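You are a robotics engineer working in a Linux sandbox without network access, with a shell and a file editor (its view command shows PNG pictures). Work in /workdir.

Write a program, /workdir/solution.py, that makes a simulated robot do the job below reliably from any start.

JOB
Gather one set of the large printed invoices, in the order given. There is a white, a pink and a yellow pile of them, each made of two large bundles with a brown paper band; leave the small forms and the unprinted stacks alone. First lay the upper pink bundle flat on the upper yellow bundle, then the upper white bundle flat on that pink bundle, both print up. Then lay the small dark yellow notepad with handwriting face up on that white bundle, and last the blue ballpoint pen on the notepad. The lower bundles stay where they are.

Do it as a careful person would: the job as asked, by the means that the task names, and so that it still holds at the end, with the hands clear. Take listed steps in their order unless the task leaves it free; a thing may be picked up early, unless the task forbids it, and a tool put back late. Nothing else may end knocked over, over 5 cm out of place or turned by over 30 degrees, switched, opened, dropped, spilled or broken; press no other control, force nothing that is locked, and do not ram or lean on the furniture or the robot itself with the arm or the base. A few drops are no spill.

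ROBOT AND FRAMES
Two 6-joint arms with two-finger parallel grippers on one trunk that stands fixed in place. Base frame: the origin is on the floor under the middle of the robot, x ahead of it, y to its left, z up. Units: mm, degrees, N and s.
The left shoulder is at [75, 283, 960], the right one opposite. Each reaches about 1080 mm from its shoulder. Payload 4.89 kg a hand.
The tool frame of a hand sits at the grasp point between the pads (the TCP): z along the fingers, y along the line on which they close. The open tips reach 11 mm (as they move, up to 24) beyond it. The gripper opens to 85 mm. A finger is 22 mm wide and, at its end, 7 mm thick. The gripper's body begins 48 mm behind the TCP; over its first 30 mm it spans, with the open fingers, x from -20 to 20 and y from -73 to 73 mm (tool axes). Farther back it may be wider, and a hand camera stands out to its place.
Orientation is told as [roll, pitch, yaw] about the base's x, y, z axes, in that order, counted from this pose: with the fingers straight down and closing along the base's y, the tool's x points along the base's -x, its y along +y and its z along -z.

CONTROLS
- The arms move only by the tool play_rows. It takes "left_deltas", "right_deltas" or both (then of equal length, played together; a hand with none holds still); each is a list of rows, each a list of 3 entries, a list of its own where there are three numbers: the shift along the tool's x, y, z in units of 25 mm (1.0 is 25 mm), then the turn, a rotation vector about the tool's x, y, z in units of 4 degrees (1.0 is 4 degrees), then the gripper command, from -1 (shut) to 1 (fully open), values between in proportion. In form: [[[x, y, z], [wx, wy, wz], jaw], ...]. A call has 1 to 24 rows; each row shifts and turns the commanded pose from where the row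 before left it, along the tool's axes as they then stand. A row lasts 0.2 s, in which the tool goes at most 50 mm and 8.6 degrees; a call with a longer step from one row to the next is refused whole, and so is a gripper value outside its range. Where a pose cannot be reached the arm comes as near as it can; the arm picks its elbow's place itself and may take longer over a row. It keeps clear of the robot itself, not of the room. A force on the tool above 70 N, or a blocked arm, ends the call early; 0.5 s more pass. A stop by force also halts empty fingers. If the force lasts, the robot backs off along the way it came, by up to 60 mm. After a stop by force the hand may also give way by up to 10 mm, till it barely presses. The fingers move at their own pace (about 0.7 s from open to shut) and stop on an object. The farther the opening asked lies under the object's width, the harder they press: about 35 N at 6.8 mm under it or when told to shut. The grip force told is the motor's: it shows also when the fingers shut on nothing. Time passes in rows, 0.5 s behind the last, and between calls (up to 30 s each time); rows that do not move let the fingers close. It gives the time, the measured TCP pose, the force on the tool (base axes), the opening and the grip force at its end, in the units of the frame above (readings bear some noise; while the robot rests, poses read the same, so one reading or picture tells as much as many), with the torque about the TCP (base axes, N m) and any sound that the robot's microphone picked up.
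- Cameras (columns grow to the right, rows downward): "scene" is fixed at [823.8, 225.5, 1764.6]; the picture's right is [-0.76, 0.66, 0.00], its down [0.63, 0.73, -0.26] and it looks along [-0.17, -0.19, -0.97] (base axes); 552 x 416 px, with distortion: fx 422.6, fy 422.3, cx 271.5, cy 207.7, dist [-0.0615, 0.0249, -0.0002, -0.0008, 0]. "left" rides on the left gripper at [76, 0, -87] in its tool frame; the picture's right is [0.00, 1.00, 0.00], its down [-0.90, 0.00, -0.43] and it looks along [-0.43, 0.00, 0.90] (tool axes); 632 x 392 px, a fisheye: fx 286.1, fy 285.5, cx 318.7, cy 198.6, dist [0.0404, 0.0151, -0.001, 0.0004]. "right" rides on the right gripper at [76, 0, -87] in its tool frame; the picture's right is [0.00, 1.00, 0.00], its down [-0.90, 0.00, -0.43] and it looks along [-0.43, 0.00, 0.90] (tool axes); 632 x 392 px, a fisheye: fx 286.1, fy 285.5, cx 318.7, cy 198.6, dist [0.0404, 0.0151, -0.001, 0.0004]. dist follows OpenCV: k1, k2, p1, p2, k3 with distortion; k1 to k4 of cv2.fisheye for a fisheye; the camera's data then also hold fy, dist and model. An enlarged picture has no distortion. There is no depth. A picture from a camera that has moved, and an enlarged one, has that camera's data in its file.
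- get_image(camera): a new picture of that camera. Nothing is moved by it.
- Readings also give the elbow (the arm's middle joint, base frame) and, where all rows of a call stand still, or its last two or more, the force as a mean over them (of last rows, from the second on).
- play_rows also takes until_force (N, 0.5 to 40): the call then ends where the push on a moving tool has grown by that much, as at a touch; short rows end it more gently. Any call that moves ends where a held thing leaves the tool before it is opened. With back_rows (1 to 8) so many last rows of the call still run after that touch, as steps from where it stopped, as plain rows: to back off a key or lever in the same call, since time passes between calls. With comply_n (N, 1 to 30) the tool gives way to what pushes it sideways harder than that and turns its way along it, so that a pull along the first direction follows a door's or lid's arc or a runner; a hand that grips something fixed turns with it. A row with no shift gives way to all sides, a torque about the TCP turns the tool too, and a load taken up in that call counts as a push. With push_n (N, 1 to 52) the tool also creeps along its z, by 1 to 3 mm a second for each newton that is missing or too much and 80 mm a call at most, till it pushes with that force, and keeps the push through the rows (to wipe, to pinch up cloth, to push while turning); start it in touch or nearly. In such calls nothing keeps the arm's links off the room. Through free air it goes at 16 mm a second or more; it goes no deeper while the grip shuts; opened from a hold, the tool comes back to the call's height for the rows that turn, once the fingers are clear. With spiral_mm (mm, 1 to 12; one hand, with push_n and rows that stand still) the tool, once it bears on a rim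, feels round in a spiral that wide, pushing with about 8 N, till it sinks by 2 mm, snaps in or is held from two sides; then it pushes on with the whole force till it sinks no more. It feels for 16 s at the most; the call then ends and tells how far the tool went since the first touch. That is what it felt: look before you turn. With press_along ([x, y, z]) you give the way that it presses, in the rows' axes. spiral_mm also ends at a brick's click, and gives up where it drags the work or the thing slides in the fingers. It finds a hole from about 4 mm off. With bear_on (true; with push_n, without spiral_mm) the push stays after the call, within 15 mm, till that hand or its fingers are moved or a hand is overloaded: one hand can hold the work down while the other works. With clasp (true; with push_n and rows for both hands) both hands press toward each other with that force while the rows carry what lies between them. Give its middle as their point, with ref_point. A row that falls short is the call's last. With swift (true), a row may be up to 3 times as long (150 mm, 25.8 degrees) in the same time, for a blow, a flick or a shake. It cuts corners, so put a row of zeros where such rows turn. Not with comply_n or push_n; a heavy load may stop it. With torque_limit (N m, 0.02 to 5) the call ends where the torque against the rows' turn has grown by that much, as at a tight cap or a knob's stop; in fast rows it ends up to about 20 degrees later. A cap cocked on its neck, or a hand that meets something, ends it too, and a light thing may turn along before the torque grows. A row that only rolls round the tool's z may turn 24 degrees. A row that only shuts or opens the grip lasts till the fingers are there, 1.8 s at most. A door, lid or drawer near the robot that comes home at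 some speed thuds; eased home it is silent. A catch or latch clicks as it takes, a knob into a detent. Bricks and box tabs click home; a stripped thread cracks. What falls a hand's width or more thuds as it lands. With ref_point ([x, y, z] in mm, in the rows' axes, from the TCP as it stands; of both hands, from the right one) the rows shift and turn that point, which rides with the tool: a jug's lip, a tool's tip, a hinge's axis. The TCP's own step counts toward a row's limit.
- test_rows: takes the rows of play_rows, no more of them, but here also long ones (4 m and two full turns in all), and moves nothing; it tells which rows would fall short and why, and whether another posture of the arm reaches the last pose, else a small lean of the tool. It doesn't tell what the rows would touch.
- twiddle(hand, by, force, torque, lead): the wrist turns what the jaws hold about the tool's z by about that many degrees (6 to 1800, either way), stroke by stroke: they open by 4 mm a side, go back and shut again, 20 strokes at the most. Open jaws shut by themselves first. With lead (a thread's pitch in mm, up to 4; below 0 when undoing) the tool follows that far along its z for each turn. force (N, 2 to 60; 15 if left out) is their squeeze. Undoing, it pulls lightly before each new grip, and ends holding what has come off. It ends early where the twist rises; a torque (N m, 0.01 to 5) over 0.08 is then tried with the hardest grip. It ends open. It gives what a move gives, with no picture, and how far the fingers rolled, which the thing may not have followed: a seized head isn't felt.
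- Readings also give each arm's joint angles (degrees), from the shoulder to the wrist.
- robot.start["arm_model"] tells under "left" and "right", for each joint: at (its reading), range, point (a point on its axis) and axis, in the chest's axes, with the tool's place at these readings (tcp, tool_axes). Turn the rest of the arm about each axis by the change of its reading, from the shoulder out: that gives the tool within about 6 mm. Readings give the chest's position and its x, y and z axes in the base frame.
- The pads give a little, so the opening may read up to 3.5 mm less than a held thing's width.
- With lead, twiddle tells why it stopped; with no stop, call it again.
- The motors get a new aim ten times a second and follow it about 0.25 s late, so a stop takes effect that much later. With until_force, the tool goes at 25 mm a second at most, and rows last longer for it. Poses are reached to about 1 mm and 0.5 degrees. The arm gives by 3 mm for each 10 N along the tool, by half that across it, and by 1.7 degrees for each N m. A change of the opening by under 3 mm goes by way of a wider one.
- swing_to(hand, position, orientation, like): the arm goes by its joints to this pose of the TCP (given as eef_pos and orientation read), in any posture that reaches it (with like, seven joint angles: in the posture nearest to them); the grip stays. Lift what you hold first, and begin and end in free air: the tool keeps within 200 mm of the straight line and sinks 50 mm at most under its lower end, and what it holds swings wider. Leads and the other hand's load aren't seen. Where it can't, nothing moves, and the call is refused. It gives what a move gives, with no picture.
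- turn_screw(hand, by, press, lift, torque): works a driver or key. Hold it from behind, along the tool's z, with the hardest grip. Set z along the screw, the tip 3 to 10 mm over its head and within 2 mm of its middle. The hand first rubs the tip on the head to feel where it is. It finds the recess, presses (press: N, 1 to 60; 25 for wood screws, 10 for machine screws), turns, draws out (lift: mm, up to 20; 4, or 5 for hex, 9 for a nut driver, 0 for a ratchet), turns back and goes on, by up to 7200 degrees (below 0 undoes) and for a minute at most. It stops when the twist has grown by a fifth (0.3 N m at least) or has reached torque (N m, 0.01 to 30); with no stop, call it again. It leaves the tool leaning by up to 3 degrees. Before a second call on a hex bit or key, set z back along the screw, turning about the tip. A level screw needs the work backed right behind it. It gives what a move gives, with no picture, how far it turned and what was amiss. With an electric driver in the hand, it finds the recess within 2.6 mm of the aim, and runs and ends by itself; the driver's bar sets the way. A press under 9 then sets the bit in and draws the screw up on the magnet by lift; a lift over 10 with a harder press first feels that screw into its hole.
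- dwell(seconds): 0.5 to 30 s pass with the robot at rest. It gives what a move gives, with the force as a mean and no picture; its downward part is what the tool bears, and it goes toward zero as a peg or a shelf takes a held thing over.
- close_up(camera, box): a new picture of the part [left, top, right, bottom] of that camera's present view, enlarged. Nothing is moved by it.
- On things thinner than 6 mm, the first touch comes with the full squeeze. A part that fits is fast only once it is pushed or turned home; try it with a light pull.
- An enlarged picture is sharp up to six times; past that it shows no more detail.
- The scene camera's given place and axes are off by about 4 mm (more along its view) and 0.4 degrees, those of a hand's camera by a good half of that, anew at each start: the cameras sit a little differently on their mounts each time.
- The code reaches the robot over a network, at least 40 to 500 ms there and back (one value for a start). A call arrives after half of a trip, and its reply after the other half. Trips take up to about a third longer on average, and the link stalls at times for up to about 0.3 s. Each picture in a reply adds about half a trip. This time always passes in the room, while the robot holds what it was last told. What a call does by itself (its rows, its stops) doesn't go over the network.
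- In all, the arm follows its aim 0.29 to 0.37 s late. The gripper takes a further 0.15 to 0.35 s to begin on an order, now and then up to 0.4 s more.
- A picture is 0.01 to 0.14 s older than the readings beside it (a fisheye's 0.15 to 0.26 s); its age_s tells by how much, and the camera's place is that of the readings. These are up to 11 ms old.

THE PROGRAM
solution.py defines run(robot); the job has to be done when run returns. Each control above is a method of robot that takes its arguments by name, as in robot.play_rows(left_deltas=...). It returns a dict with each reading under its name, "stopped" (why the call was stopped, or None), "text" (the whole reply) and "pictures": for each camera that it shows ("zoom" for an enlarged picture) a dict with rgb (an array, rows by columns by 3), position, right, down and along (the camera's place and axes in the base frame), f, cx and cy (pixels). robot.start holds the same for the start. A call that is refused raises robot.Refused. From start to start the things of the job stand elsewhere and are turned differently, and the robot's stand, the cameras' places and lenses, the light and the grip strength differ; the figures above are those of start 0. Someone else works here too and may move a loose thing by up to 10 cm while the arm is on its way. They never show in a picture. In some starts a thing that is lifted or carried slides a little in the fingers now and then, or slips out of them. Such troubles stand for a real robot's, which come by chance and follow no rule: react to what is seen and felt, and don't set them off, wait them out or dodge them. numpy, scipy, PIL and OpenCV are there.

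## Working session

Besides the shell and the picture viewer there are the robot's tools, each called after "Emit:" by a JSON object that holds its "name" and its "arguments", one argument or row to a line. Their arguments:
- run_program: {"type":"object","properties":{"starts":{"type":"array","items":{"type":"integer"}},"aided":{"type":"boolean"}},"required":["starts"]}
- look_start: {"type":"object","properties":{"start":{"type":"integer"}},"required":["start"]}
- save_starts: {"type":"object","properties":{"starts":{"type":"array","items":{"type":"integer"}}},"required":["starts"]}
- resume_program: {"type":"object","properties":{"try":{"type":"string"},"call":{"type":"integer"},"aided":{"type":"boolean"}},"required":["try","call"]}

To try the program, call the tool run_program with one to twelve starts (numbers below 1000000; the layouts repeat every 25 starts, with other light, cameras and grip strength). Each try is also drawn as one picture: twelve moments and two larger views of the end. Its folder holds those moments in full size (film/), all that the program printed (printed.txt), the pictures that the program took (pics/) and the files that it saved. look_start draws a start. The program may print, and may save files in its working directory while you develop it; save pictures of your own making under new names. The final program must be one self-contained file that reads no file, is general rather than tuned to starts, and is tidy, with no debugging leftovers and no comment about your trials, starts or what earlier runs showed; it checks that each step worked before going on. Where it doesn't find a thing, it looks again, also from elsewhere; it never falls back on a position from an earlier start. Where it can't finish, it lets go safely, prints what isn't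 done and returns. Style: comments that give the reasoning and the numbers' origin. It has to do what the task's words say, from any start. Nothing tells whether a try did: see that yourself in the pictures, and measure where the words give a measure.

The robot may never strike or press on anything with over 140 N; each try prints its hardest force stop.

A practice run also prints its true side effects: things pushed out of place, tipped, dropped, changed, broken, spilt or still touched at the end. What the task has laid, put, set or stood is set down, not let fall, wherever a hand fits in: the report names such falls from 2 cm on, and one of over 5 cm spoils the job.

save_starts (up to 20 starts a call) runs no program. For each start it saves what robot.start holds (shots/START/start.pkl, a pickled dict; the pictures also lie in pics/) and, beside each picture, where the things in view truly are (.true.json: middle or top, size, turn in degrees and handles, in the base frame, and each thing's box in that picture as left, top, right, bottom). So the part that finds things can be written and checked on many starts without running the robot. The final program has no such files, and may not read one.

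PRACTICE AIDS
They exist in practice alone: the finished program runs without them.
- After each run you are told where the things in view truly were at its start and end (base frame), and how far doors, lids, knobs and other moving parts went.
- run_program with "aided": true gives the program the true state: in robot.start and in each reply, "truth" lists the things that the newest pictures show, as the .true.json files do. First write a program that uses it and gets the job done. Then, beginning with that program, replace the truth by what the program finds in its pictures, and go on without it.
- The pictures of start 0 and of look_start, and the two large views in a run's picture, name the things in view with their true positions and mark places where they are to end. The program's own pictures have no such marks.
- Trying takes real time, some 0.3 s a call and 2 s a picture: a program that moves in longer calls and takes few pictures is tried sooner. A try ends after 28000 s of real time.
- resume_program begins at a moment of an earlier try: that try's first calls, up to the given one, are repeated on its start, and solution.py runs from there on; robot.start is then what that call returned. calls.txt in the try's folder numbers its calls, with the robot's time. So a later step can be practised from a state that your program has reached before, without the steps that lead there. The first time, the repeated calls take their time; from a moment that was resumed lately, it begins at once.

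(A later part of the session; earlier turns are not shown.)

Emit:
{"name": "run_program", "arguments": {
  "starts": [175,176,177,178,183,160,162,181]
}}

```text
start 175: the program ran to its end; ended at 379 s after 173 calls; force stops 0; side effects: none; picture: runs/042_start175/film.png
truly, at the start (base frame, mm): banded pink invoice bundle 01257 middle [696.0, 13.0, 777.0], turned -89.0 degrees; banded yellow invoice bundle 01257 middle [688.0, -263.0, 777.0], turned -96.0 degrees; banded white invoice bundle 01257 middle [702.0, 241.0, 778.0], turned -90.0 degrees; yellow notepad middle [925.0, 51.0, 842.0], turned -90.0 degrees; blue ballpoint pen middle [877.0, 245.0, 766.0], turned -85.0 degrees; banded yellow invoice bundle 01401 middle [689.0, -262.0, 766.0], turned -96.0 degrees; banded pink invoice bundle 01401 middle [698.0, 14.0, 766.0], turned -89.0 degrees; banded white invoice bundle 01401 middle [700.0, 240.0, 766.0], turned -90.0 degrees
truly, at the end (base frame, mm): banded pink invoice bundle 01257 middle [689.0, -261.0, 788.0], turned -94.0 degrees; banded yellow invoice bundle 01257 middle [689.0, -263.0, 777.0], turned -95.0 degrees; banded white invoice bundle 01257 middle [690.0, -259.0, 800.0], turned -94.0 degrees; yellow notepad middle [692.0, -260.0, 809.0], turned -94.0 degrees; blue ballpoint pen middle [690.0, -260.0, 817.0], turned 87.0 degrees; blank white slip stack middle [672.0, -709.0, 776.0], turned -98.0 degrees; black rag middle [610.0, -828.0, 772.0], its own corners [[540.0, -875.0, 763.0], [681.0, -871.0, 764.0], [672.0, -780.0, 761.0], [537.0, -789.0, 757.0]], 66% lying open; banded white invoice bundle 01401 middle [700.0, 240.0, 766.0], turned -90.0 degrees; topmost face-down pink sheet 01250 middle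 [721.0, -620.0, 794.0], its own corners [[559.0, -691.0, 793.0], [612.0, -482.0, 795.0], [882.0, -549.0, 794.0], [830.0, -759.0, 790.0]], 100% lying open; face-down yellow sheet 01250 middle [720.0, -619.0, 794.0], its own corners [[559.0, -690.0, 793.0], [611.0, -481.0, 795.0], [882.0, -548.0, 794.0], [830.0, -758.0, 790.0]], 100% lying open; face-down white sheet 01250 middle [720.0, -618.0, 794.0], its own corners [[558.0, -689.0, 793.0], [611.0, -480.0, 794.0], [881.0, -547.0, 793.0], [829.0, -757.0, 789.0]], 100% lying open; face-down pink sheet 01249 middle [703.0, -553.0, 794.0], its own corners [[543.0, -627.0, 794.0], [591.0, -417.0, 794.0], [863.0, -479.0, 794.0], [814.0, -690.0, 792.0]], 100% lying open; face-down white sheet 01249 middle [718.0, -580.0, 793.0], its own corners [[563.0, -665.0, 793.0], [597.0, -452.0, 793.0], [873.0, -495.0, 793.0], [839.0, -709.0, 791.0]], 100% lying open; face-down yellow sheet 01249 middle [716.0, -547.0, 794.0], its own corners [[556.0, -621.0, 794.0], [604.0, -411.0, 793.0], [876.0, -473.0, 793.0], [827.0, -684.0, 792.0]], 100% lying open; red rag middle [578.0, -933.0, 770.0], its own corners [[564.0, -862.0, 762.0], [569.0, -1004.0, 762.0], [598.0, -999.0, 765.0], [596.0, -867.0, 766.0]], 68% lying open; face-down pink sheet 01248 middle [712.0, -524.0, 793.0], its own corners [[563.0, -618.0, 793.0], [583.0, -403.0, 793.0], [861.0, -430.0, 793.0], [840.0, -645.0, 793.0]], 100% lying open
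The set is gathered.

start 176: the program ran to its end; ended at 431 s after 194 calls; force stops 0; side effects: none; picture: runs/042_start176/film.png
truly, at the start (base frame, mm): banded pink invoice bundle 01257 middle [696.0, 13.0, 777.0], turned -89.0 degrees; banded yellow invoice bundle 01257 middle [688.0, -263.0, 777.0], turned -96.0 degrees; banded white invoice bundle 01257 middle [702.0, 241.0, 778.0], turned -90.0 degrees; yellow notepad middle [925.0, 51.0, 842.0], turned -90.0 degrees; blue ballpoint pen middle [935.0, 219.0, 766.0], turned -2.0 degrees; banded yellow invoice bundle 01401 middle [689.0, -262.0, 766.0], turned -96.0 degrees; banded white invoice bundle 01401 middle [700.0, 240.0, 766.0], turned -90.0 degrees; banded pink invoice bundle 01401 middle [698.0, 14.0, 766.0], turned -89.0 degrees; small clear cup middle [922.0, 262.0, 778.0], turned -90.0 degrees; green rag middle [1006.0, 430.0, 776.0], its own corners [[907.0, 569.0, 763.0], [915.0, 296.0, 761.0], [1113.0, 316.0, 761.0], [1106.0, 559.0, 761.0]], 56% lying open; gathered invoice stack middle [705.0, -518.0, 784.0], turned -96.0 degrees; gathered invoice stack middle [698.0, -512.0, 768.0], turned -97.0 degrees; face-down pink sheet 01248 middle [712.0, -524.0, 793.0], its own corners [[563.0, -618.0, 793.0], [583.0, -403.0, 793.0], [861.0, -430.0, 793.0], [840.0, -645.0, 793.0]], 100% lying open; top small yellow form 01301 middle [935.0, 640.0, 773.0], its own corners [[828.0, 568.0, 773.0], [1044.0, 572.0, 773.0], [1042.0, 712.0, 773.0], [826.0, 708.0, 773.0]], 100% lying open; small yellow form 01303 middle [935.0, 640.0, 772.0], its own corners [[828.0, 568.0, 772.0], [1044.0, 572.0, 772.0], [1042.0, 712.0, 772.0], [826.0, 708.0, 772.0]], 100% lying open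; banded small yellow form stack middle [935.0, 640.0, 766.0], turned 1.0 degrees
truly, at the end (base frame, mm): banded pink invoice bundle 01257 middle [689.0, -261.0, 788.0], turned -94.0 degrees; banded yellow invoice bundle 01257 middle [689.0, -263.0, 777.0], turned -96.0 degrees; banded white invoice bundle 01257 middle [689.0, -261.0, 800.0], turned -94.0 degrees; yellow notepad middle [685.0, -260.0, 809.0], turned -90.0 degrees; blue ballpoint pen middle [691.0, -265.0, 817.0], turned -100.0 degrees; blank white slip stack middle [672.0, -709.0, 776.0], turned -98.0 degrees; black rag middle [610.0, -828.0, 772.0], its own corners [[540.0, -875.0, 763.0], [681.0, -871.0, 764.0], [672.0, -780.0, 761.0], [537.0, -789.0, 757.0]], 66% lying open; banded white invoice bundle 01401 middle [700.0, 240.0, 766.0], turned -90.0 degrees; topmost face-down pink sheet 01250 middle [721.0, -620.0, 794.0], its own corners [[559.0, -691.0, 793.0], [612.0, -482.0, 795.0], [882.0, -549.0, 794.0], [830.0, -759.0, 790.0]], 100% lying open; face-down yellow sheet 01250 middle [720.0, -619.0, 794.0], its own corners [[559.0, -690.0, 793.0], [611.0, -481.0, 795.0], [882.0, -548.0, 794.0], [830.0, -758.0, 790.0]], 100% lying open; face-down white sheet 01250 middle [720.0, -618.0, 794.0], its own corners [[558.0, -689.0, 793.0], [611.0, -480.0, 794.0], [881.0, -547.0, 793.0], [829.0, -757.0, 789.0]], 100% lying open; face-down pink sheet 01249 middle [703.0, -553.0, 794.0], its own corners [[543.0, -627.0, 794.0], [591.0, -417.0, 794.0], [863.0, -479.0, 794.0], [814.0, -690.0, 792.0]], 100% lying open; face-down white sheet 01249 middle [718.0, -580.0, 793.0], its own corners [[563.0, -665.0, 793.0], [597.0, -452.0, 793.0], [873.0, -495.0, 793.0], [839.0, -709.0, 791.0]], 100% lying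 open; face-down yellow sheet 01249 middle [716.0, -547.0, 794.0], its own corners [[556.0, -621.0, 794.0], [604.0, -411.0, 793.0], [876.0, -473.0, 793.0], [827.0, -684.0, 792.0]], 100% lying open; red rag middle [578.0, -933.0, 770.0], its own corners [[564.0, -862.0, 762.0], [569.0, -1004.0, 762.0], [598.0, -999.0, 765.0], [596.0, -867.0, 766.0]], 68% lying open; face-down pink sheet 01248 middle [712.0, -524.0, 793.0], its own corners [[563.0, -618.0, 793.0], [583.0, -403.0, 793.0], [861.0, -430.0, 793.0], [840.0, -645.0, 793.0]], 100% lying open
The set is gathered.

start 177: the program ran to its end; ended at 466 s after 203 calls; force stops 0; side effects: none; picture: runs/042_start177/film.png
truly, at the start (base frame, mm): banded pink invoice bundle 01257 middle [646.0, -37.0, 777.0], turned -89.0 degrees; banded yellow invoice bundle 01257 middle [638.0, -313.0, 777.0], turned -96.0 degrees; banded white invoice bundle 01257 middle [652.0, 191.0, 778.0], turned -90.0 degrees; yellow notepad middle [875.0, 1.0, 842.0], turned -90.0 degrees; blue ballpoint pen middle [879.0, 136.0, 766.0], turned 1.0 degrees; banded white invoice bundle 01401 middle [650.0, 190.0, 766.0], turned -90.0 degrees; banded yellow invoice bundle 01401 middle [639.0, -312.0, 766.0], turned -96.0 degrees; banded pink invoice bundle 01401 middle [647.0, -36.0, 766.0], turned -89.0 degrees; small clear cup middle [872.0, 212.0, 778.0], turned -90.0 degrees
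truly, at the end (base frame, mm): banded pink invoice bundle 01257 middle [638.0, -312.0, 788.0], turned -95.0 degrees; banded yellow invoice bundle 01257 middle [639.0, -313.0, 777.0], turned -95.0 degrees; banded white invoice bundle 01257 middle [640.0, -311.0, 800.0], turned -95.0 degrees; yellow notepad middle [633.0, -309.0, 809.0], turned -96.0 degrees; blue ballpoint pen middle [633.0, -306.0, 816.0], turned -106.0 degrees; blank white slip stack middle [622.0, -759.0, 776.0], turned -98.0 degrees; topmost face-down pink sheet 01250 middle [671.0, -670.0, 794.0], its own corners [[509.0, -741.0, 793.0], [562.0, -532.0, 795.0], [832.0, -599.0, 794.0], [780.0, -809.0, 790.0]], 100% lying open; face-down yellow sheet 01250 middle [670.0, -669.0, 794.0], its own corners [[509.0, -740.0, 793.0], [561.0, -531.0, 795.0], [832.0, -598.0, 794.0], [780.0, -808.0, 790.0]], 100% lying open; face-down white sheet 01250 middle [670.0, -668.0, 794.0], its own corners [[508.0, -739.0, 793.0], [561.0, -530.0, 794.0], [831.0, -597.0, 793.0], [779.0, -807.0, 789.0]], 100% lying open; face-down pink sheet 01249 middle [653.0, -603.0, 794.0], its own corners [[493.0, -677.0, 794.0], [541.0, -467.0, 794.0], [813.0, -529.0, 794.0], [764.0, -740.0, 792.0]], 100% lying open; face-down white sheet 01249 middle [668.0, -630.0, 793.0], its own corners [[513.0, -715.0, 793.0], [547.0, -502.0, 793.0], [823.0, -545.0, 793.0], [789.0, -759.0, 791.0]], 100% lying open; face-down yellow sheet 01249 middle [666.0, -597.0, 794.0], its own corners [[506.0, -671.0, 794.0], [554.0, -461.0, 793.0], [826.0, -523.0, 793.0], [777.0, -734.0, 792.0]], 100% lying open; face-down pink sheet 01248 middle [662.0, -574.0, 793.0], its own corners [[513.0, -668.0, 793.0], [533.0, -453.0, 793.0], [811.0, -480.0,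 793.0], [790.0, -695.0, 793.0]], 100% lying open; gathered invoice stack middle [655.0, -568.0, 784.0], turned -96.0 degrees; black rag middle [560.0, -878.0, 772.0], its own corners [[490.0, -925.0, 763.0], [631.0, -921.0, 764.0], [622.0, -830.0, 761.0], [487.0, -839.0, 757.0]], 66% lying open; banded white invoice bundle 01401 middle [650.0, 190.0, 766.0], turned -90.0 degrees
The set is gathered.

start 178: the program ran to its end; ended at 408 s after 183 calls; force stops 0; side effects: none; picture: runs/042_start178/film.png
truly, at the start (base frame, mm): banded pink invoice bundle 01257 middle [696.0, 63.0, 777.0], turned -89.0 degrees; banded yellow invoice bundle 01257 middle [688.0, -213.0, 777.0], turned -96.0 degrees; banded white invoice bundle 01257 middle [702.0, 291.0, 778.0], turned -90.0 degrees; yellow notepad middle [925.0, 101.0, 842.0], turned -90.0 degrees; blue ballpoint pen middle [860.0, 227.0, 766.0], turned -90.0 degrees; banded yellow invoice bundle 01401 middle [689.0, -212.0, 766.0], turned -96.0 degrees; banded pink invoice bundle 01401 middle [698.0, 64.0, 766.0], turned -89.0 degrees; banded white invoice bundle 01401 middle [700.0, 290.0, 766.0], turned -90.0 degrees; gathered invoice stack middle [705.0, -468.0, 784.0], turned -96.0 degrees; gathered invoice stack middle [698.0, -462.0, 768.0], turned -97.0 degrees; face-down pink sheet 01248 middle [712.0, -474.0, 793.0], its own corners [[563.0, -568.0, 793.0], [583.0, -353.0, 793.0], [861.0, -380.0, 793.0], [840.0, -595.0, 793.0]], 100% lying open; small clear cup middle [922.0, 312.0, 778.0], turned -90.0 degrees; face-down yellow sheet 01249 middle [716.0, -497.0, 794.0], its own corners [[556.0, -571.0, 794.0], [604.0, -361.0, 793.0], [876.0, -423.0, 793.0], [827.0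, -634.0, 792.0]], 100% lying open; face-down pink sheet 01249 middle [703.0, -503.0, 794.0], its own corners [[543.0, -577.0, 794.0], [591.0, -367.0, 794.0], [863.0, -429.0, 794.0], [814.0, -640.0, 792.0]], 100% lying open
truly, at the end (base frame, mm): banded pink invoice bundle 01257 middle [690.0, -215.0, 788.0], turned -96.0 degrees; banded yellow invoice bundle 01257 middle [689.0, -213.0, 777.0], turned -95.0 degrees; banded white invoice bundle 01257 middle [687.0, -215.0, 800.0], turned -97.0 degrees; yellow notepad middle [688.0, -215.0, 809.0], turned -97.0 degrees; blue ballpoint pen middle [686.0, -211.0, 817.0], turned -97.0 degrees; black rag middle [610.0, -778.0, 772.0], its own corners [[541.0, -825.0, 763.0], [681.0, -821.0, 764.0], [672.0, -730.0, 761.0], [537.0, -739.0, 757.0]], 66% lying open; banded white invoice bundle 01401 middle [700.0, 290.0, 766.0], turned -90.0 degrees; blank white slip stack middle [672.0, -659.0, 776.0], turned -98.0 degrees; red rag middle [578.0, -883.0, 770.0], its own corners [[564.0, -812.0, 762.0], [569.0, -954.0, 762.0], [598.0, -949.0, 765.0], [597.0, -817.0, 766.0]], 68% lying open; topmost face-down pink sheet 01250 middle [721.0, -570.0, 794.0], its own corners [[559.0, -641.0, 793.0], [612.0, -432.0, 795.0], [882.0, -499.0, 794.0], [830.0, -709.0, 790.0]], 100% lying open; face-down yellow sheet 01250 middle [720.0, -569.0, 794.0], its own corners [[559.0, -640.0, 793.0], [611.0, -431.0, 795.0], [882.0, -498.0, 794.0], [830.0, -708.0, 790.0]], 100% lying open; face-down white sheet 01250 middle [720.0, -568.0, 794.0], its own corners [[558.0, -639.0, 793.0], [611.0, -430.0, 794.0], [881.0, -497.0, 793.0], [829.0, -707.0, 789.0]], 100% lying open; face-down white sheet 01249 middle [718.0, -530.0, 793.0], its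 own corners [[563.0, -615.0, 793.0], [597.0, -402.0, 793.0], [873.0, -445.0, 793.0], [839.0, -659.0, 791.0]], 100% lying open; face-down pink sheet 01249 middle [703.0, -503.0, 794.0], its own corners [[543.0, -577.0, 794.0], [591.0, -367.0, 794.0], [863.0, -429.0, 794.0], [814.0, -640.0, 792.0]], 100% lying open; paper clip middle [723.0, -790.0, 761.0], turned -150.0 degrees; face-down yellow sheet 01249 middle [716.0, -497.0, 794.0], its own corners [[556.0, -571.0, 794.0], [604.0, -361.0, 793.0], [876.0, -423.0, 793.0], [827.0, -634.0, 792.0]], 100% lying open
The set is gathered.

start 183: the program ran to its end; ended at 561 s after 212 calls; force stops 0; side effects: none; picture: runs/042_start183/film.png
truly, at the start (base frame, mm): banded pink invoice bundle 01257 middle [746.0, 13.0, 777.0], turned -89.0 degrees; banded yellow invoice bundle 01257 middle [738.0, -263.0, 777.0], turned -96.0 degrees; banded white invoice bundle 01257 middle [752.0, 241.0, 778.0], turned -90.0 degrees; yellow notepad middle [975.0, 51.0, 842.0], turned -90.0 degrees; blue ballpoint pen middle [923.0, 256.0, 766.0], turned -90.0 degrees; banded white invoice bundle 01401 middle [750.0, 240.0, 766.0], turned -90.0 degrees; banded yellow invoice bundle 01401 middle [739.0, -262.0, 766.0], turned -96.0 degrees; banded pink invoice bundle 01401 middle [748.0, 14.0, 766.0], turned -89.0 degrees
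truly, at the end (base frame, mm): banded pink invoice bundle 01257 middle [740.0, -263.0, 788.0], turned -95.0 degrees; banded yellow invoice bundle 01257 middle [739.0, -263.0, 777.0], turned -95.0 degrees; banded white invoice bundle 01257 middle [742.0, -262.0, 800.0], turned -95.0 degrees; yellow notepad middle [735.0, -261.0, 809.0], turned -94.0 degrees; blue ballpoint pen middle [733.0, -262.0, 817.0], turned 86.0 degrees; black rag middle [660.0, -828.0, 772.0], its own corners [[590.0, -875.0, 763.0], [731.0, -871.0, 764.0], [722.0, -780.0, 761.0], [587.0, -789.0, 757.0]], 66% lying open; blank white slip stack middle [722.0, -709.0, 776.0], turned -98.0 degrees; banded white invoice bundle 01401 middle [750.0, 240.0, 766.0], turned -90.0 degrees; topmost face-down pink sheet 01250 middle [771.0, -620.0, 794.0], its own corners [[609.0, -691.0, 793.0], [662.0, -482.0, 795.0], [932.0, -549.0, 794.0], [880.0, -759.0, 790.0]], 100% lying open; face-down yellow sheet 01250 middle [770.0, -619.0, 794.0], its own corners [[609.0, -690.0, 793.0], [661.0, -481.0, 795.0], [932.0, -548.0, 794.0], [880.0, -758.0, 790.0]], 100% lying open; face-down white sheet 01250 middle [770.0, -618.0, 794.0], its own corners [[608.0, -689.0, 793.0], [661.0, -480.0, 794.0], [931.0, -547.0, 793.0], [879.0, -757.0, 789.0]], 100% lying open; red rag middle [628.0, -933.0, 770.0], its own corners [[614.0, -862.0, 762.0], [619.0, -1004.0, 762.0], [648.0, -999.0, 765.0], [646.0, -867.0, 766.0]], 68% lying open; face-down pink sheet 01249 middle [753.0, -553.0, 794.0], its own corners [[593.0, -627.0, 794.0], [641.0, -417.0, 794.0], [913.0, -479.0, 794.0], [864.0, -690.0, 792.0]], 100% lying open; face-down white sheet 01249 middle [768.0, -580.0, 793.0], its own corners [[613.0, -665.0, 793.0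], [647.0, -452.0, 793.0], [923.0, -495.0, 793.0], [889.0, -709.0, 791.0]], 100% lying open; face-down yellow sheet 01249 middle [766.0, -547.0, 794.0], its own corners [[606.0, -621.0, 794.0], [654.0, -411.0, 793.0], [926.0, -473.0, 793.0], [877.0, -684.0, 792.0]], 100% lying open
the pen is not in the hand
The set is gathered.

start 160: the program ran to its end; ended at 486 s after 184 calls; force stops 0; side effects: none; picture: runs/042_start160/film.png
truly, at the start (base frame, mm): banded pink invoice bundle 01257 middle [746.0, 63.0, 777.0], turned -89.0 degrees; banded yellow invoice bundle 01257 middle [738.0, -213.0, 777.0], turned -96.0 degrees; banded white invoice bundle 01257 middle [752.0, 291.0, 778.0], turned -90.0 degrees; yellow notepad middle [975.0, 101.0, 842.0], turned -90.0 degrees; blue ballpoint pen middle [923.0, 212.0, 766.0], turned -106.0 degrees; banded white invoice bundle 01401 middle [750.0, 290.0, 766.0], turned -90.0 degrees; banded yellow invoice bundle 01401 middle [739.0, -212.0, 766.0], turned -96.0 degrees; banded pink invoice bundle 01401 middle [748.0, 64.0, 766.0], turned -89.0 degrees
truly, at the end (base frame, mm): banded pink invoice bundle 01257 middle [739.0, -212.0, 788.0], turned -96.0 degrees; banded yellow invoice bundle 01257 middle [739.0, -213.0, 777.0], turned -95.0 degrees; banded white invoice bundle 01257 middle [739.0, -213.0, 800.0], turned -96.0 degrees; yellow notepad middle [730.0, -214.0, 809.0], turned -95.0 degrees; blue ballpoint pen middle [727.0, -212.0, 817.0], turned -95.0 degrees; black rag middle [660.0, -778.0, 772.0], its own corners [[591.0, -825.0, 763.0], [731.0, -821.0, 764.0], [722.0, -730.0, 761.0], [587.0, -739.0, 757.0]], 66% lying open; banded white invoice bundle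 01401 middle [750.0, 290.0, 766.0], turned -90.0 degrees; blank white slip stack middle [722.0, -659.0, 776.0], turned -98.0 degrees; red rag middle [628.0, -883.0, 770.0], its own corners [[614.0, -812.0, 762.0], [619.0, -954.0, 762.0], [648.0, -949.0, 765.0], [647.0, -817.0, 766.0]], 68% lying open; topmost face-down pink sheet 01250 middle [771.0, -570.0, 794.0], its own corners [[609.0, -641.0, 793.0], [662.0, -432.0, 795.0], [932.0, -499.0, 794.0], [880.0, -709.0, 790.0]], 100% lying open; face-down yellow sheet 01250 middle [770.0, -569.0, 794.0], its own corners [[609.0, -640.0, 793.0], [661.0, -431.0, 795.0], [932.0, -498.0, 794.0], [880.0, -708.0, 790.0]], 100% lying open; face-down white sheet 01250 middle [770.0, -568.0, 794.0], its own corners [[608.0, -639.0, 793.0], [661.0, -430.0, 794.0], [931.0, -497.0, 793.0], [879.0, -707.0, 789.0]], 100% lying open
The set is gathered.

start 162: the program ran to its end; ended at 464 s after 189 calls; force stops 0; side effects: none; picture: runs/042_start162/film.png
truly, at the start (base frame, mm): banded pink invoice bundle 01257 middle [696.0, -37.0, 777.0], turned -89.0 degrees; banded yellow invoice bundle 01257 middle [688.0, -313.0, 777.0], turned -96.0 degrees; banded white invoice bundle 01257 middle [702.0, 191.0, 778.0], turned -90.0 degrees; yellow notepad middle [925.0, 1.0, 842.0], turned -90.0 degrees; blue ballpoint pen middle [873.0, 112.0, 766.0], turned -106.0 degrees; banded yellow invoice bundle 01401 middle [689.0, -312.0, 766.0], turned -96.0 degrees; banded pink invoice bundle 01401 middle [697.0, -36.0, 766.0], turned -89.0 degrees; banded white invoice bundle 01401 middle [700.0, 190.0, 766.0], turned -90.0 degrees; gathered invoice stack middle [705.0, -568.0, 784.0], turned -96.0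 degrees; face-down pink sheet 01248 middle [712.0, -574.0, 793.0], its own corners [[563.0, -668.0, 793.0], [583.0, -453.0, 793.0], [861.0, -480.0, 793.0], [840.0, -695.0, 793.0]], 100% lying open; gathered invoice stack middle [698.0, -562.0, 768.0], turned -97.0 degrees; face-down yellow sheet 01249 middle [716.0, -597.0, 794.0], its own corners [[556.0, -671.0, 794.0], [604.0, -461.0, 793.0], [876.0, -523.0, 793.0], [827.0, -734.0, 792.0]], 100% lying open; face-down pink sheet 01249 middle [703.0, -603.0, 794.0], its own corners [[543.0, -677.0, 794.0], [591.0, -467.0, 794.0], [863.0, -529.0, 794.0], [814.0, -740.0, 792.0]], 100% lying open; face-down white sheet 01249 middle [718.0, -630.0, 793.0], its own corners [[563.0, -715.0, 793.0], [597.0, -502.0, 793.0], [873.0, -545.0, 793.0], [839.0, -759.0, 791.0]], 100% lying open
truly, at the end (base frame, mm): banded pink invoice bundle 01257 middle [691.0, -313.0, 788.0], turned -95.0 degrees; banded yellow invoice bundle 01257 middle [689.0, -313.0, 777.0], turned -95.0 degrees; banded white invoice bundle 01257 middle [690.0, -312.0, 800.0], turned -96.0 degrees; yellow notepad middle [685.0, -311.0, 809.0], turned -96.0 degrees; blue ballpoint pen middle [682.0, -313.0, 817.0], turned -96.0 degrees; blank white slip stack middle [672.0, -759.0, 776.0], turned -98.0 degrees; face-down pink sheet 01249 middle [703.0, -603.0, 794.0], its own corners [[543.0, -677.0, 794.0], [591.0, -467.0, 794.0], [863.0, -529.0, 794.0], [814.0, -740.0, 792.0]], 100% lying open; topmost face-down pink sheet 01250 middle [721.0, -670.0, 794.0], its own corners [[559.0, -741.0, 793.0], [612.0, -532.0, 795.0], [882.0, -599.0, 794.0], [830.0, -809.0, 790.0]], 100% lying open; face-down yellow sheet 01250 middle [720.0, -669.0, 794.0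], its own corners [[559.0, -740.0, 793.0], [611.0, -531.0, 795.0], [882.0, -598.0, 794.0], [830.0, -808.0, 790.0]], 100% lying open; face-down white sheet 01250 middle [720.0, -668.0, 794.0], its own corners [[558.0, -739.0, 793.0], [611.0, -530.0, 794.0], [881.0, -597.0, 793.0], [829.0, -807.0, 789.0]], 100% lying open; face-down white sheet 01249 middle [718.0, -630.0, 793.0], its own corners [[563.0, -715.0, 793.0], [597.0, -502.0, 793.0], [873.0, -545.0, 793.0], [839.0, -759.0, 791.0]], 100% lying open; face-down yellow sheet 01249 middle [716.0, -597.0, 794.0], its own corners [[556.0, -671.0, 794.0], [604.0, -461.0, 793.0], [876.0, -523.0, 793.0], [827.0, -734.0, 792.0]], 100% lying open; black rag middle [610.0, -878.0, 772.0], its own corners [[540.0, -925.0, 763.0], [681.0, -921.0, 764.0], [672.0, -830.0, 761.0], [537.0, -839.0, 757.0]], 66% lying open; banded white invoice bundle 01401 middle [700.0, 190.0, 766.0], turned -90.0 degrees; face-down pink sheet 01248 middle [712.0, -574.0, 793.0], its own corners [[563.0, -668.0, 793.0], [583.0, -453.0, 793.0], [861.0, -480.0, 793.0], [840.0, -695.0, 793.0]], 100% lying open; gathered invoice stack middle [705.0, -568.0, 784.0], turned -96.0 degrees
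The set is gathered.

start 181: the program ran to its end; ended at 412 s after 186 calls; force stops 0; side effects: none; picture: runs/042_start181/film.png
truly, at the start (base frame, mm): banded pink invoice bundle 01257 middle [646.0, 63.0, 777.0], turned -89.0 degrees; banded yellow invoice bundle 01257 middle [638.0, -213.0, 777.0], turned -96.0 degrees; banded white invoice bundle 01257 middle [652.0, 291.0, 778.0], turned -90.0 degrees; yellow notepad middle [875.0, 101.0, 842.0], turned -90.0 degrees; blue ballpoint pen middle [823.0, 212.0, 766.0], turned -106.0 degrees; banded white invoice bundle 01401 middle [650.0, 290.0, 766.0], turned -90.0 degrees; banded yellow invoice bundle 01401 middle [639.0, -212.0, 766.0], turned -96.0 degrees; face-down pink sheet 01248 middle [662.0, -474.0, 793.0], its own corners [[513.0, -568.0, 793.0], [533.0, -353.0, 793.0], [811.0, -380.0, 793.0], [790.0, -595.0, 793.0]], 100% lying open; gathered invoice stack middle [655.0, -468.0, 784.0], turned -96.0 degrees; gathered invoice stack middle [648.0, -462.0, 768.0], turned -97.0 degrees; face-down yellow sheet 01249 middle [666.0, -497.0, 794.0], its own corners [[506.0, -571.0, 794.0], [554.0, -361.0, 793.0], [826.0, -423.0, 793.0], [777.0, -634.0, 792.0]], 100% lying open; face-down pink sheet 01249 middle [653.0, -503.0, 794.0], its own corners [[493.0, -577.0, 794.0], [541.0, -367.0, 794.0], [813.0, -429.0, 794.0], [764.0, -640.0, 792.0]], 100% lying open; face-down white sheet 01249 middle [668.0, -530.0, 793.0], its own corners [[513.0, -615.0, 793.0], [547.0, -402.0, 793.0], [823.0, -445.0, 793.0], [789.0, -659.0, 791.0]], 100% lying open; banded pink invoice bundle 01401 middle [648.0, 64.0, 766.0], turned -89.0 degrees; small clear cup middle [872.0, 312.0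, 778.0], turned -90.0 degrees; face-down white sheet 01250 middle [670.0, -568.0, 794.0], its own corners [[508.0, -639.0, 793.0], [561.0, -430.0, 794.0], [831.0, -497.0, 793.0], [779.0, -707.0, 789.0]], 100% lying open
truly, at the end (base frame, mm): banded pink invoice bundle 01257 middle [640.0, -214.0, 788.0], turned -95.0 degrees; banded yellow invoice bundle 01257 middle [639.0, -213.0, 777.0], turned -95.0 degrees; banded white invoice bundle 01257 middle [639.0, -215.0, 800.0], turned -96.0 degrees; yellow notepad middle [642.0, -217.0, 809.0], turned -95.0 degrees; blue ballpoint pen middle [641.0, -216.0, 817.0], turned -95.0 degrees; black rag middle [560.0, -778.0, 772.0], its own corners [[491.0, -825.0, 763.0], [631.0, -821.0, 764.0], [622.0, -730.0, 761.0], [487.0, -739.0, 757.0]], 66% lying open; banded white invoice bundle 01401 middle [650.0, 290.0, 766.0], turned -90.0 degrees; blank white slip stack middle [622.0, -659.0, 776.0], turned -98.0 degrees; topmost face-down pink sheet 01250 middle [671.0, -570.0, 794.0], its own corners [[509.0, -641.0, 793.0], [562.0, -432.0, 795.0], [832.0, -499.0, 794.0], [780.0, -709.0, 790.0]], 100% lying open; face-down yellow sheet 01250 middle [670.0, -569.0, 794.0], its own corners [[509.0, -640.0, 793.0], [561.0, -431.0, 795.0], [832.0, -498.0, 794.0], [780.0, -708.0, 790.0]], 100% lying open; face-down white sheet 01250 middle [670.0, -568.0, 794.0], its own corners [[508.0, -639.0, 793.0], [561.0, -430.0, 794.0], [831.0, -497.0, 793.0], [779.0, -707.0, 789.0]], 100% lying open; red rag middle [528.0, -883.0, 770.0], its own corners [[514.0, -812.0, 762.0], [519.0, -954.0, 762.0], [548.0, -949.0, 765.0], [547.0, -817.0, 766.0]], 68% lying open; face-down white sheet 01249 middle [668.0, -530.0, 793.0], its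 own corners [[513.0, -615.0, 793.0], [547.0, -402.0, 793.0], [823.0, -445.0, 793.0], [789.0, -659.0, 791.0]], 100% lying open; face-down pink sheet 01249 middle [653.0, -503.0, 794.0], its own corners [[493.0, -577.0, 794.0], [541.0, -367.0, 794.0], [813.0, -429.0, 794.0], [764.0, -640.0, 792.0]], 100% lying open; paper clip middle [673.0, -790.0, 761.0], turned -150.0 degrees; face-down yellow sheet 01249 middle [666.0, -497.0, 794.0], its own corners [[506.0, -571.0, 794.0], [554.0, -361.0, 793.0], [826.0, -423.0, 793.0], [777.0, -634.0, 792.0]], 100% lying open
The set is gathered.
```

```bash
cd /workdir; for s in 175 176 177 178 183 160 162 181; do echo "== $s"; cat runs/042_start$s/log.txt | awk '/inspect_pen/{f=1} f' | grep  'inspect_pen\|plan_\|tipping\|PRINT\|!!\|STOPPED\|check_hold' | sed 's/(S([^)]*), , [0-9.]*)//; s/F\[.*M\[[^]]*\]//' | cut -c1-150; done
```

```text
== 175
329 inspect_pen () -> (S([875.1 245.6 765.7] 94.0), ) 
329 plan_pen G(c0.66 gap8 [876.5 225.4 786.6] al16 tilt-10 lean0) ([ 690.6 -240.4  847.6], z[-0.01, -0.17, -0.98])
342 check_hold (left, pen) -> None left p[877.2 225.3 785.5]  w9.6
346 check_hold (left, pen) -> None left p[877.1 225.9 887.3]  w9.6
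346 tipping 0
352 check_hold (left, pen) -> None left p[703.8  10.2 889.1]  w9.6
352 tipping -6
357 check_hold (left, pen) -> None left p[ 690.9 -241.1  847.9]  w9.6
379 PRINT The set is gathered.
== 176
336 inspect_pen () -> (S([933.2 218.  765.7] -182.0), ) 
336 plan_tow  -> (G(c0.37 gap15 [879.3 219.9 786.9] al-40 tilt35 lean0), [-179.9    6.3    0. ], 17.8) 
352 check_hold (left, pen) -> None left p[878.9 219.3 786.1]  w9.7
383 inspect_pen () -> (S([752.7 223.8 777.5] -182.0), ) 
383 plan_pen G(c0.00 gap82 [752.7 223.8 796.8] al0 tilt0 lean0) ([ 689.6 -264.2  847.9], z[0.2, -0.05, -0.98])
397 check_hold (left, pen) -> None left p[752.7 224.3 796.2]  w9.5
400 check_hold (left, pen) -> None left p[752.6 224.1 887.5]  w9.5
400 tipping 0
404 check_hold (left, pen) -> None left p[700.  -14.3 887.9]  w9.5
404 tipping 0
409 check_hold (left, pen) -> None left p[ 689.3 -263.5  848.1]  w9.5
431 PRINT The set is gathered.
== 177
327 inspect_pen () -> (S([879.8 133.7 765.9] -179.0), ) 
327 plan_tow  -> (G(c2.02 gap2 [845.6 137.8 788. ] al-32 tilt5 lean-12), [-179.8  -13.1    0. ], 17.8) 
327 plan_nudge  -> ([879.8 134.9 796.7], z[0.0, -0.17, -0.98], [-0.3 20.   0. ]) 
370 inspect_pen () -> (S([879.  141.1 765.9] -179.7), ) 
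370 plan_tow  -> (G(c1.05 gap6 [825.  145.7 789. ] al-40 tilt35 lean-12), [-180.   -1.    0.], 17.8) 
386 check_hold (left, pen) -> None left p[825.4 144.9 788.5]  w12.6
417 inspect_pen () -> (S([697.8 139.6 777.7] -178.0), ) 
417 plan_pen G(c0.00 gap57 [697.8 139.6 797. ] al0 tilt0 lean0) ([ 636.2 -308.6  847.9], z[0.2, -0.06, -0.98])
432 check_hold (left, pen) -> None left p[698.5 140.6 796. ]  w9.6
435 check_hold (left, pen) -> None left p[697.3 140.8 889. ]  w9.6
435 tipping 0
440 check_hold (left, pen) -> None left p[660.1 -58.8 888.5]  w9.6
440 tipping 3
444 check_hold (left, pen) -> None left p[ 636.5 -308.9  847.2]  w9.6
466 PRINT The set is gathered.
== 178
315 inspect_pen () -> (S([860.1 226.7 765.8] 90.0), ) 
315 plan_tow  -> (G(c2.85 gap-5 [857.9 258.7 786.2] al-32 tilt0 lean6), [20. 60.  0.], 6.0) 
315 plan_nudge  -> ([857.9 242.8 798.9], z[0.17, -0.56, -0.81], [10. -0.  0.]) 
354 inspect_pen () -> (S([870.1 226.  765.8] 90.0), ) 
354 plan_pen G(c0.39 gap10 [870.1 246.2 786.7] al16 tilt-10 lean0) ([ 689.5 -193.2  847.9], z[-0.02, -0.17, -0.98])
373 check_hold (left, pen) -> None left p[870.4 244.7 786. ]  w9.2
376 check_hold (left, pen) -> None left p[870.6 244.8 889.2]  w9.2
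376 tipping 0
380 check_hold (left, pen) -> None left p[720.6  54.7 888.9]  w9.2
380 tipping 0
384 check_hold (left, pen) -> None left p[ 689.7 -193.   847.3]  w9.2
408 PRINT The set is gathered.
== 183
392 inspect_pen () -> (S([922.1 257.2 765.8] 89.7), ) 
392 plan_tow  -> (G(c0.46 gap10 [921.9 217.2 785.1] al40 tilt0 lean0), [ -0.1 -20.    0. ], 6.0) 
408 check_hold (left, pen) !! the pen is not in the hand
408 PRINT the pen is not in the hand
446 inspect_pen () -> (S([902.  308.5 765.8] 90.0), ) 
446 plan_tow  -> (G(c4.76 gap-7 [897.  358.8 789.3] al40 tilt-25 lean-12), [20. -0.  0.], 6.0) 
446 plan_nudge  -> ([906.3 314.7 798.8], z[-0.17, -0.25, -0.95], [ 0. 80.  0.]) 
492 inspect_pen () -> (S([901.1 372.3 765.8] 90.0), ) 
492 plan_tow  -> None 
492 plan_nudge  -> None 
492 plan_pen G(c0.89 gap7 [898.8 368.1 787.7] al0 tilt10 lean-6) ([ 737.8 -259.3  849.5], z[0.19, -0.19, -0.96])
518 check_hold (left, pen) -> None left p[898.9 368.  786.7]  w9.7
522 check_hold (left, pen) -> None left p[898.6 367.8 860.5]  w9.7
522 tipping 0
530 check_hold (left, pen) -> None left p[755.4 -10.8 860.7]  w9.7
530 tipping 0
536 check_hold (left, pen) -> None left p[ 738.2 -259.4  849.9]  w9.7
560 PRINT The set is gathered.
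== 160
372 inspect_pen () -> (S([920.9 212.3 765.9] 74.7), ) 
372 plan_tow  -> (G(c0.51 gap17 [926.3 250.6 789.1] al32 tilt-15 lean-12), [ 0.9 41.2  0. ], 6.0) 
394 check_hold (left, pen) -> None left p[929.1 251.5 788.7]  w10.0
424 inspect_pen () -> (S([919.8 253.4 765.9] 74.0), ) 
424 plan_pen G(c0.31 gap13 [922.6 263.1 786. ] al8 tilt-5 lean0) ([ 728.9 -204.4  848.7], z[0.2, -0.11, -0.97])
443 check_hold (left, pen) -> None left p[923.9 262.  785.3]  w9.5
448 check_hold (left, pen) -> None left p[924.2 261.7 887.8]  w9.5
448 tipping 0
452 check_hold (left, pen) -> None left p[758.7  43.4 888.4]  w9.5
452 tipping 0
458 check_hold (left, pen) -> None left p[ 729.6 -204.5  849. ]  w9.5
486 PRINT The set is gathered.
== 162
358 inspect_pen () -> (S([875.  112.6 765.8] 74.0), ) 
358 plan_tow  -> (G(c0.30 gap17 [886.6 153.1 786. ] al40 tilt-5 lean0), [ 5.5 19.2  0. ], 6.0) 
378 check_hold (left, pen) -> None left p[887.7 153.1 785.3]  w9.5
405 inspect_pen () -> (S([883.8 130.8 765.8] 73.0), ) 
405 plan_pen G(c0.34 gap14 [888.6 146.4 787.4] al8 tilt-20 lean0) ([ 686.9 -296.8  850.2], z[0.15, -0.36, -0.92])
425 check_hold (left, pen) -> None left p[888.6 146.4 786.7]  w9.6
429 check_hold (left, pen) -> None left p[887.8 146.8 888. ]  w9.6
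429 tipping 0
433 check_hold (left, pen) -> None left p[717.9 -47.8 887.8]  w9.6
433 tipping 0
438 check_hold (left, pen) -> None left p[ 687.5 -296.8  850.3]  w9.6
464 PRINT The set is gathered.
== 181
317 inspect_pen () -> (S([822.7 211.7 765.8] 74.0), ) 
317 plan_tow  -> (G(c0.28 gap19 [834.9 254.3 786.6] al40 tilt-10 lean0), [ 5.5 19.2  0. ], 6.0) 
335 check_hold (left, pen) -> None left p[835.1 253.7 785.9]  w9.8
360 inspect_pen () -> (S([827.7 230.6 765.8] 74.0), ) 
360 plan_pen G(c0.62 gap10 [833.2 250.  786.6] al16 tilt-10 lean0) ([ 642.5 -198.9  847.5], z[-0.01, -0.17, -0.98])
377 check_hold (left, pen) -> None left p[832.1 248.7 785.8]  w9.7
380 check_hold (left, pen) -> None left p[833.6 248.5 888. ]  w9.7
380 tipping 0
384 check_hold (left, pen) -> None left p[662.4  49.9 888.3]  w9.7
384 tipping 0
389 check_hold (left, pen) -> None left p[ 642.3 -199.2  847.4]  w9.7
412 PRINT The set is gathered.
```

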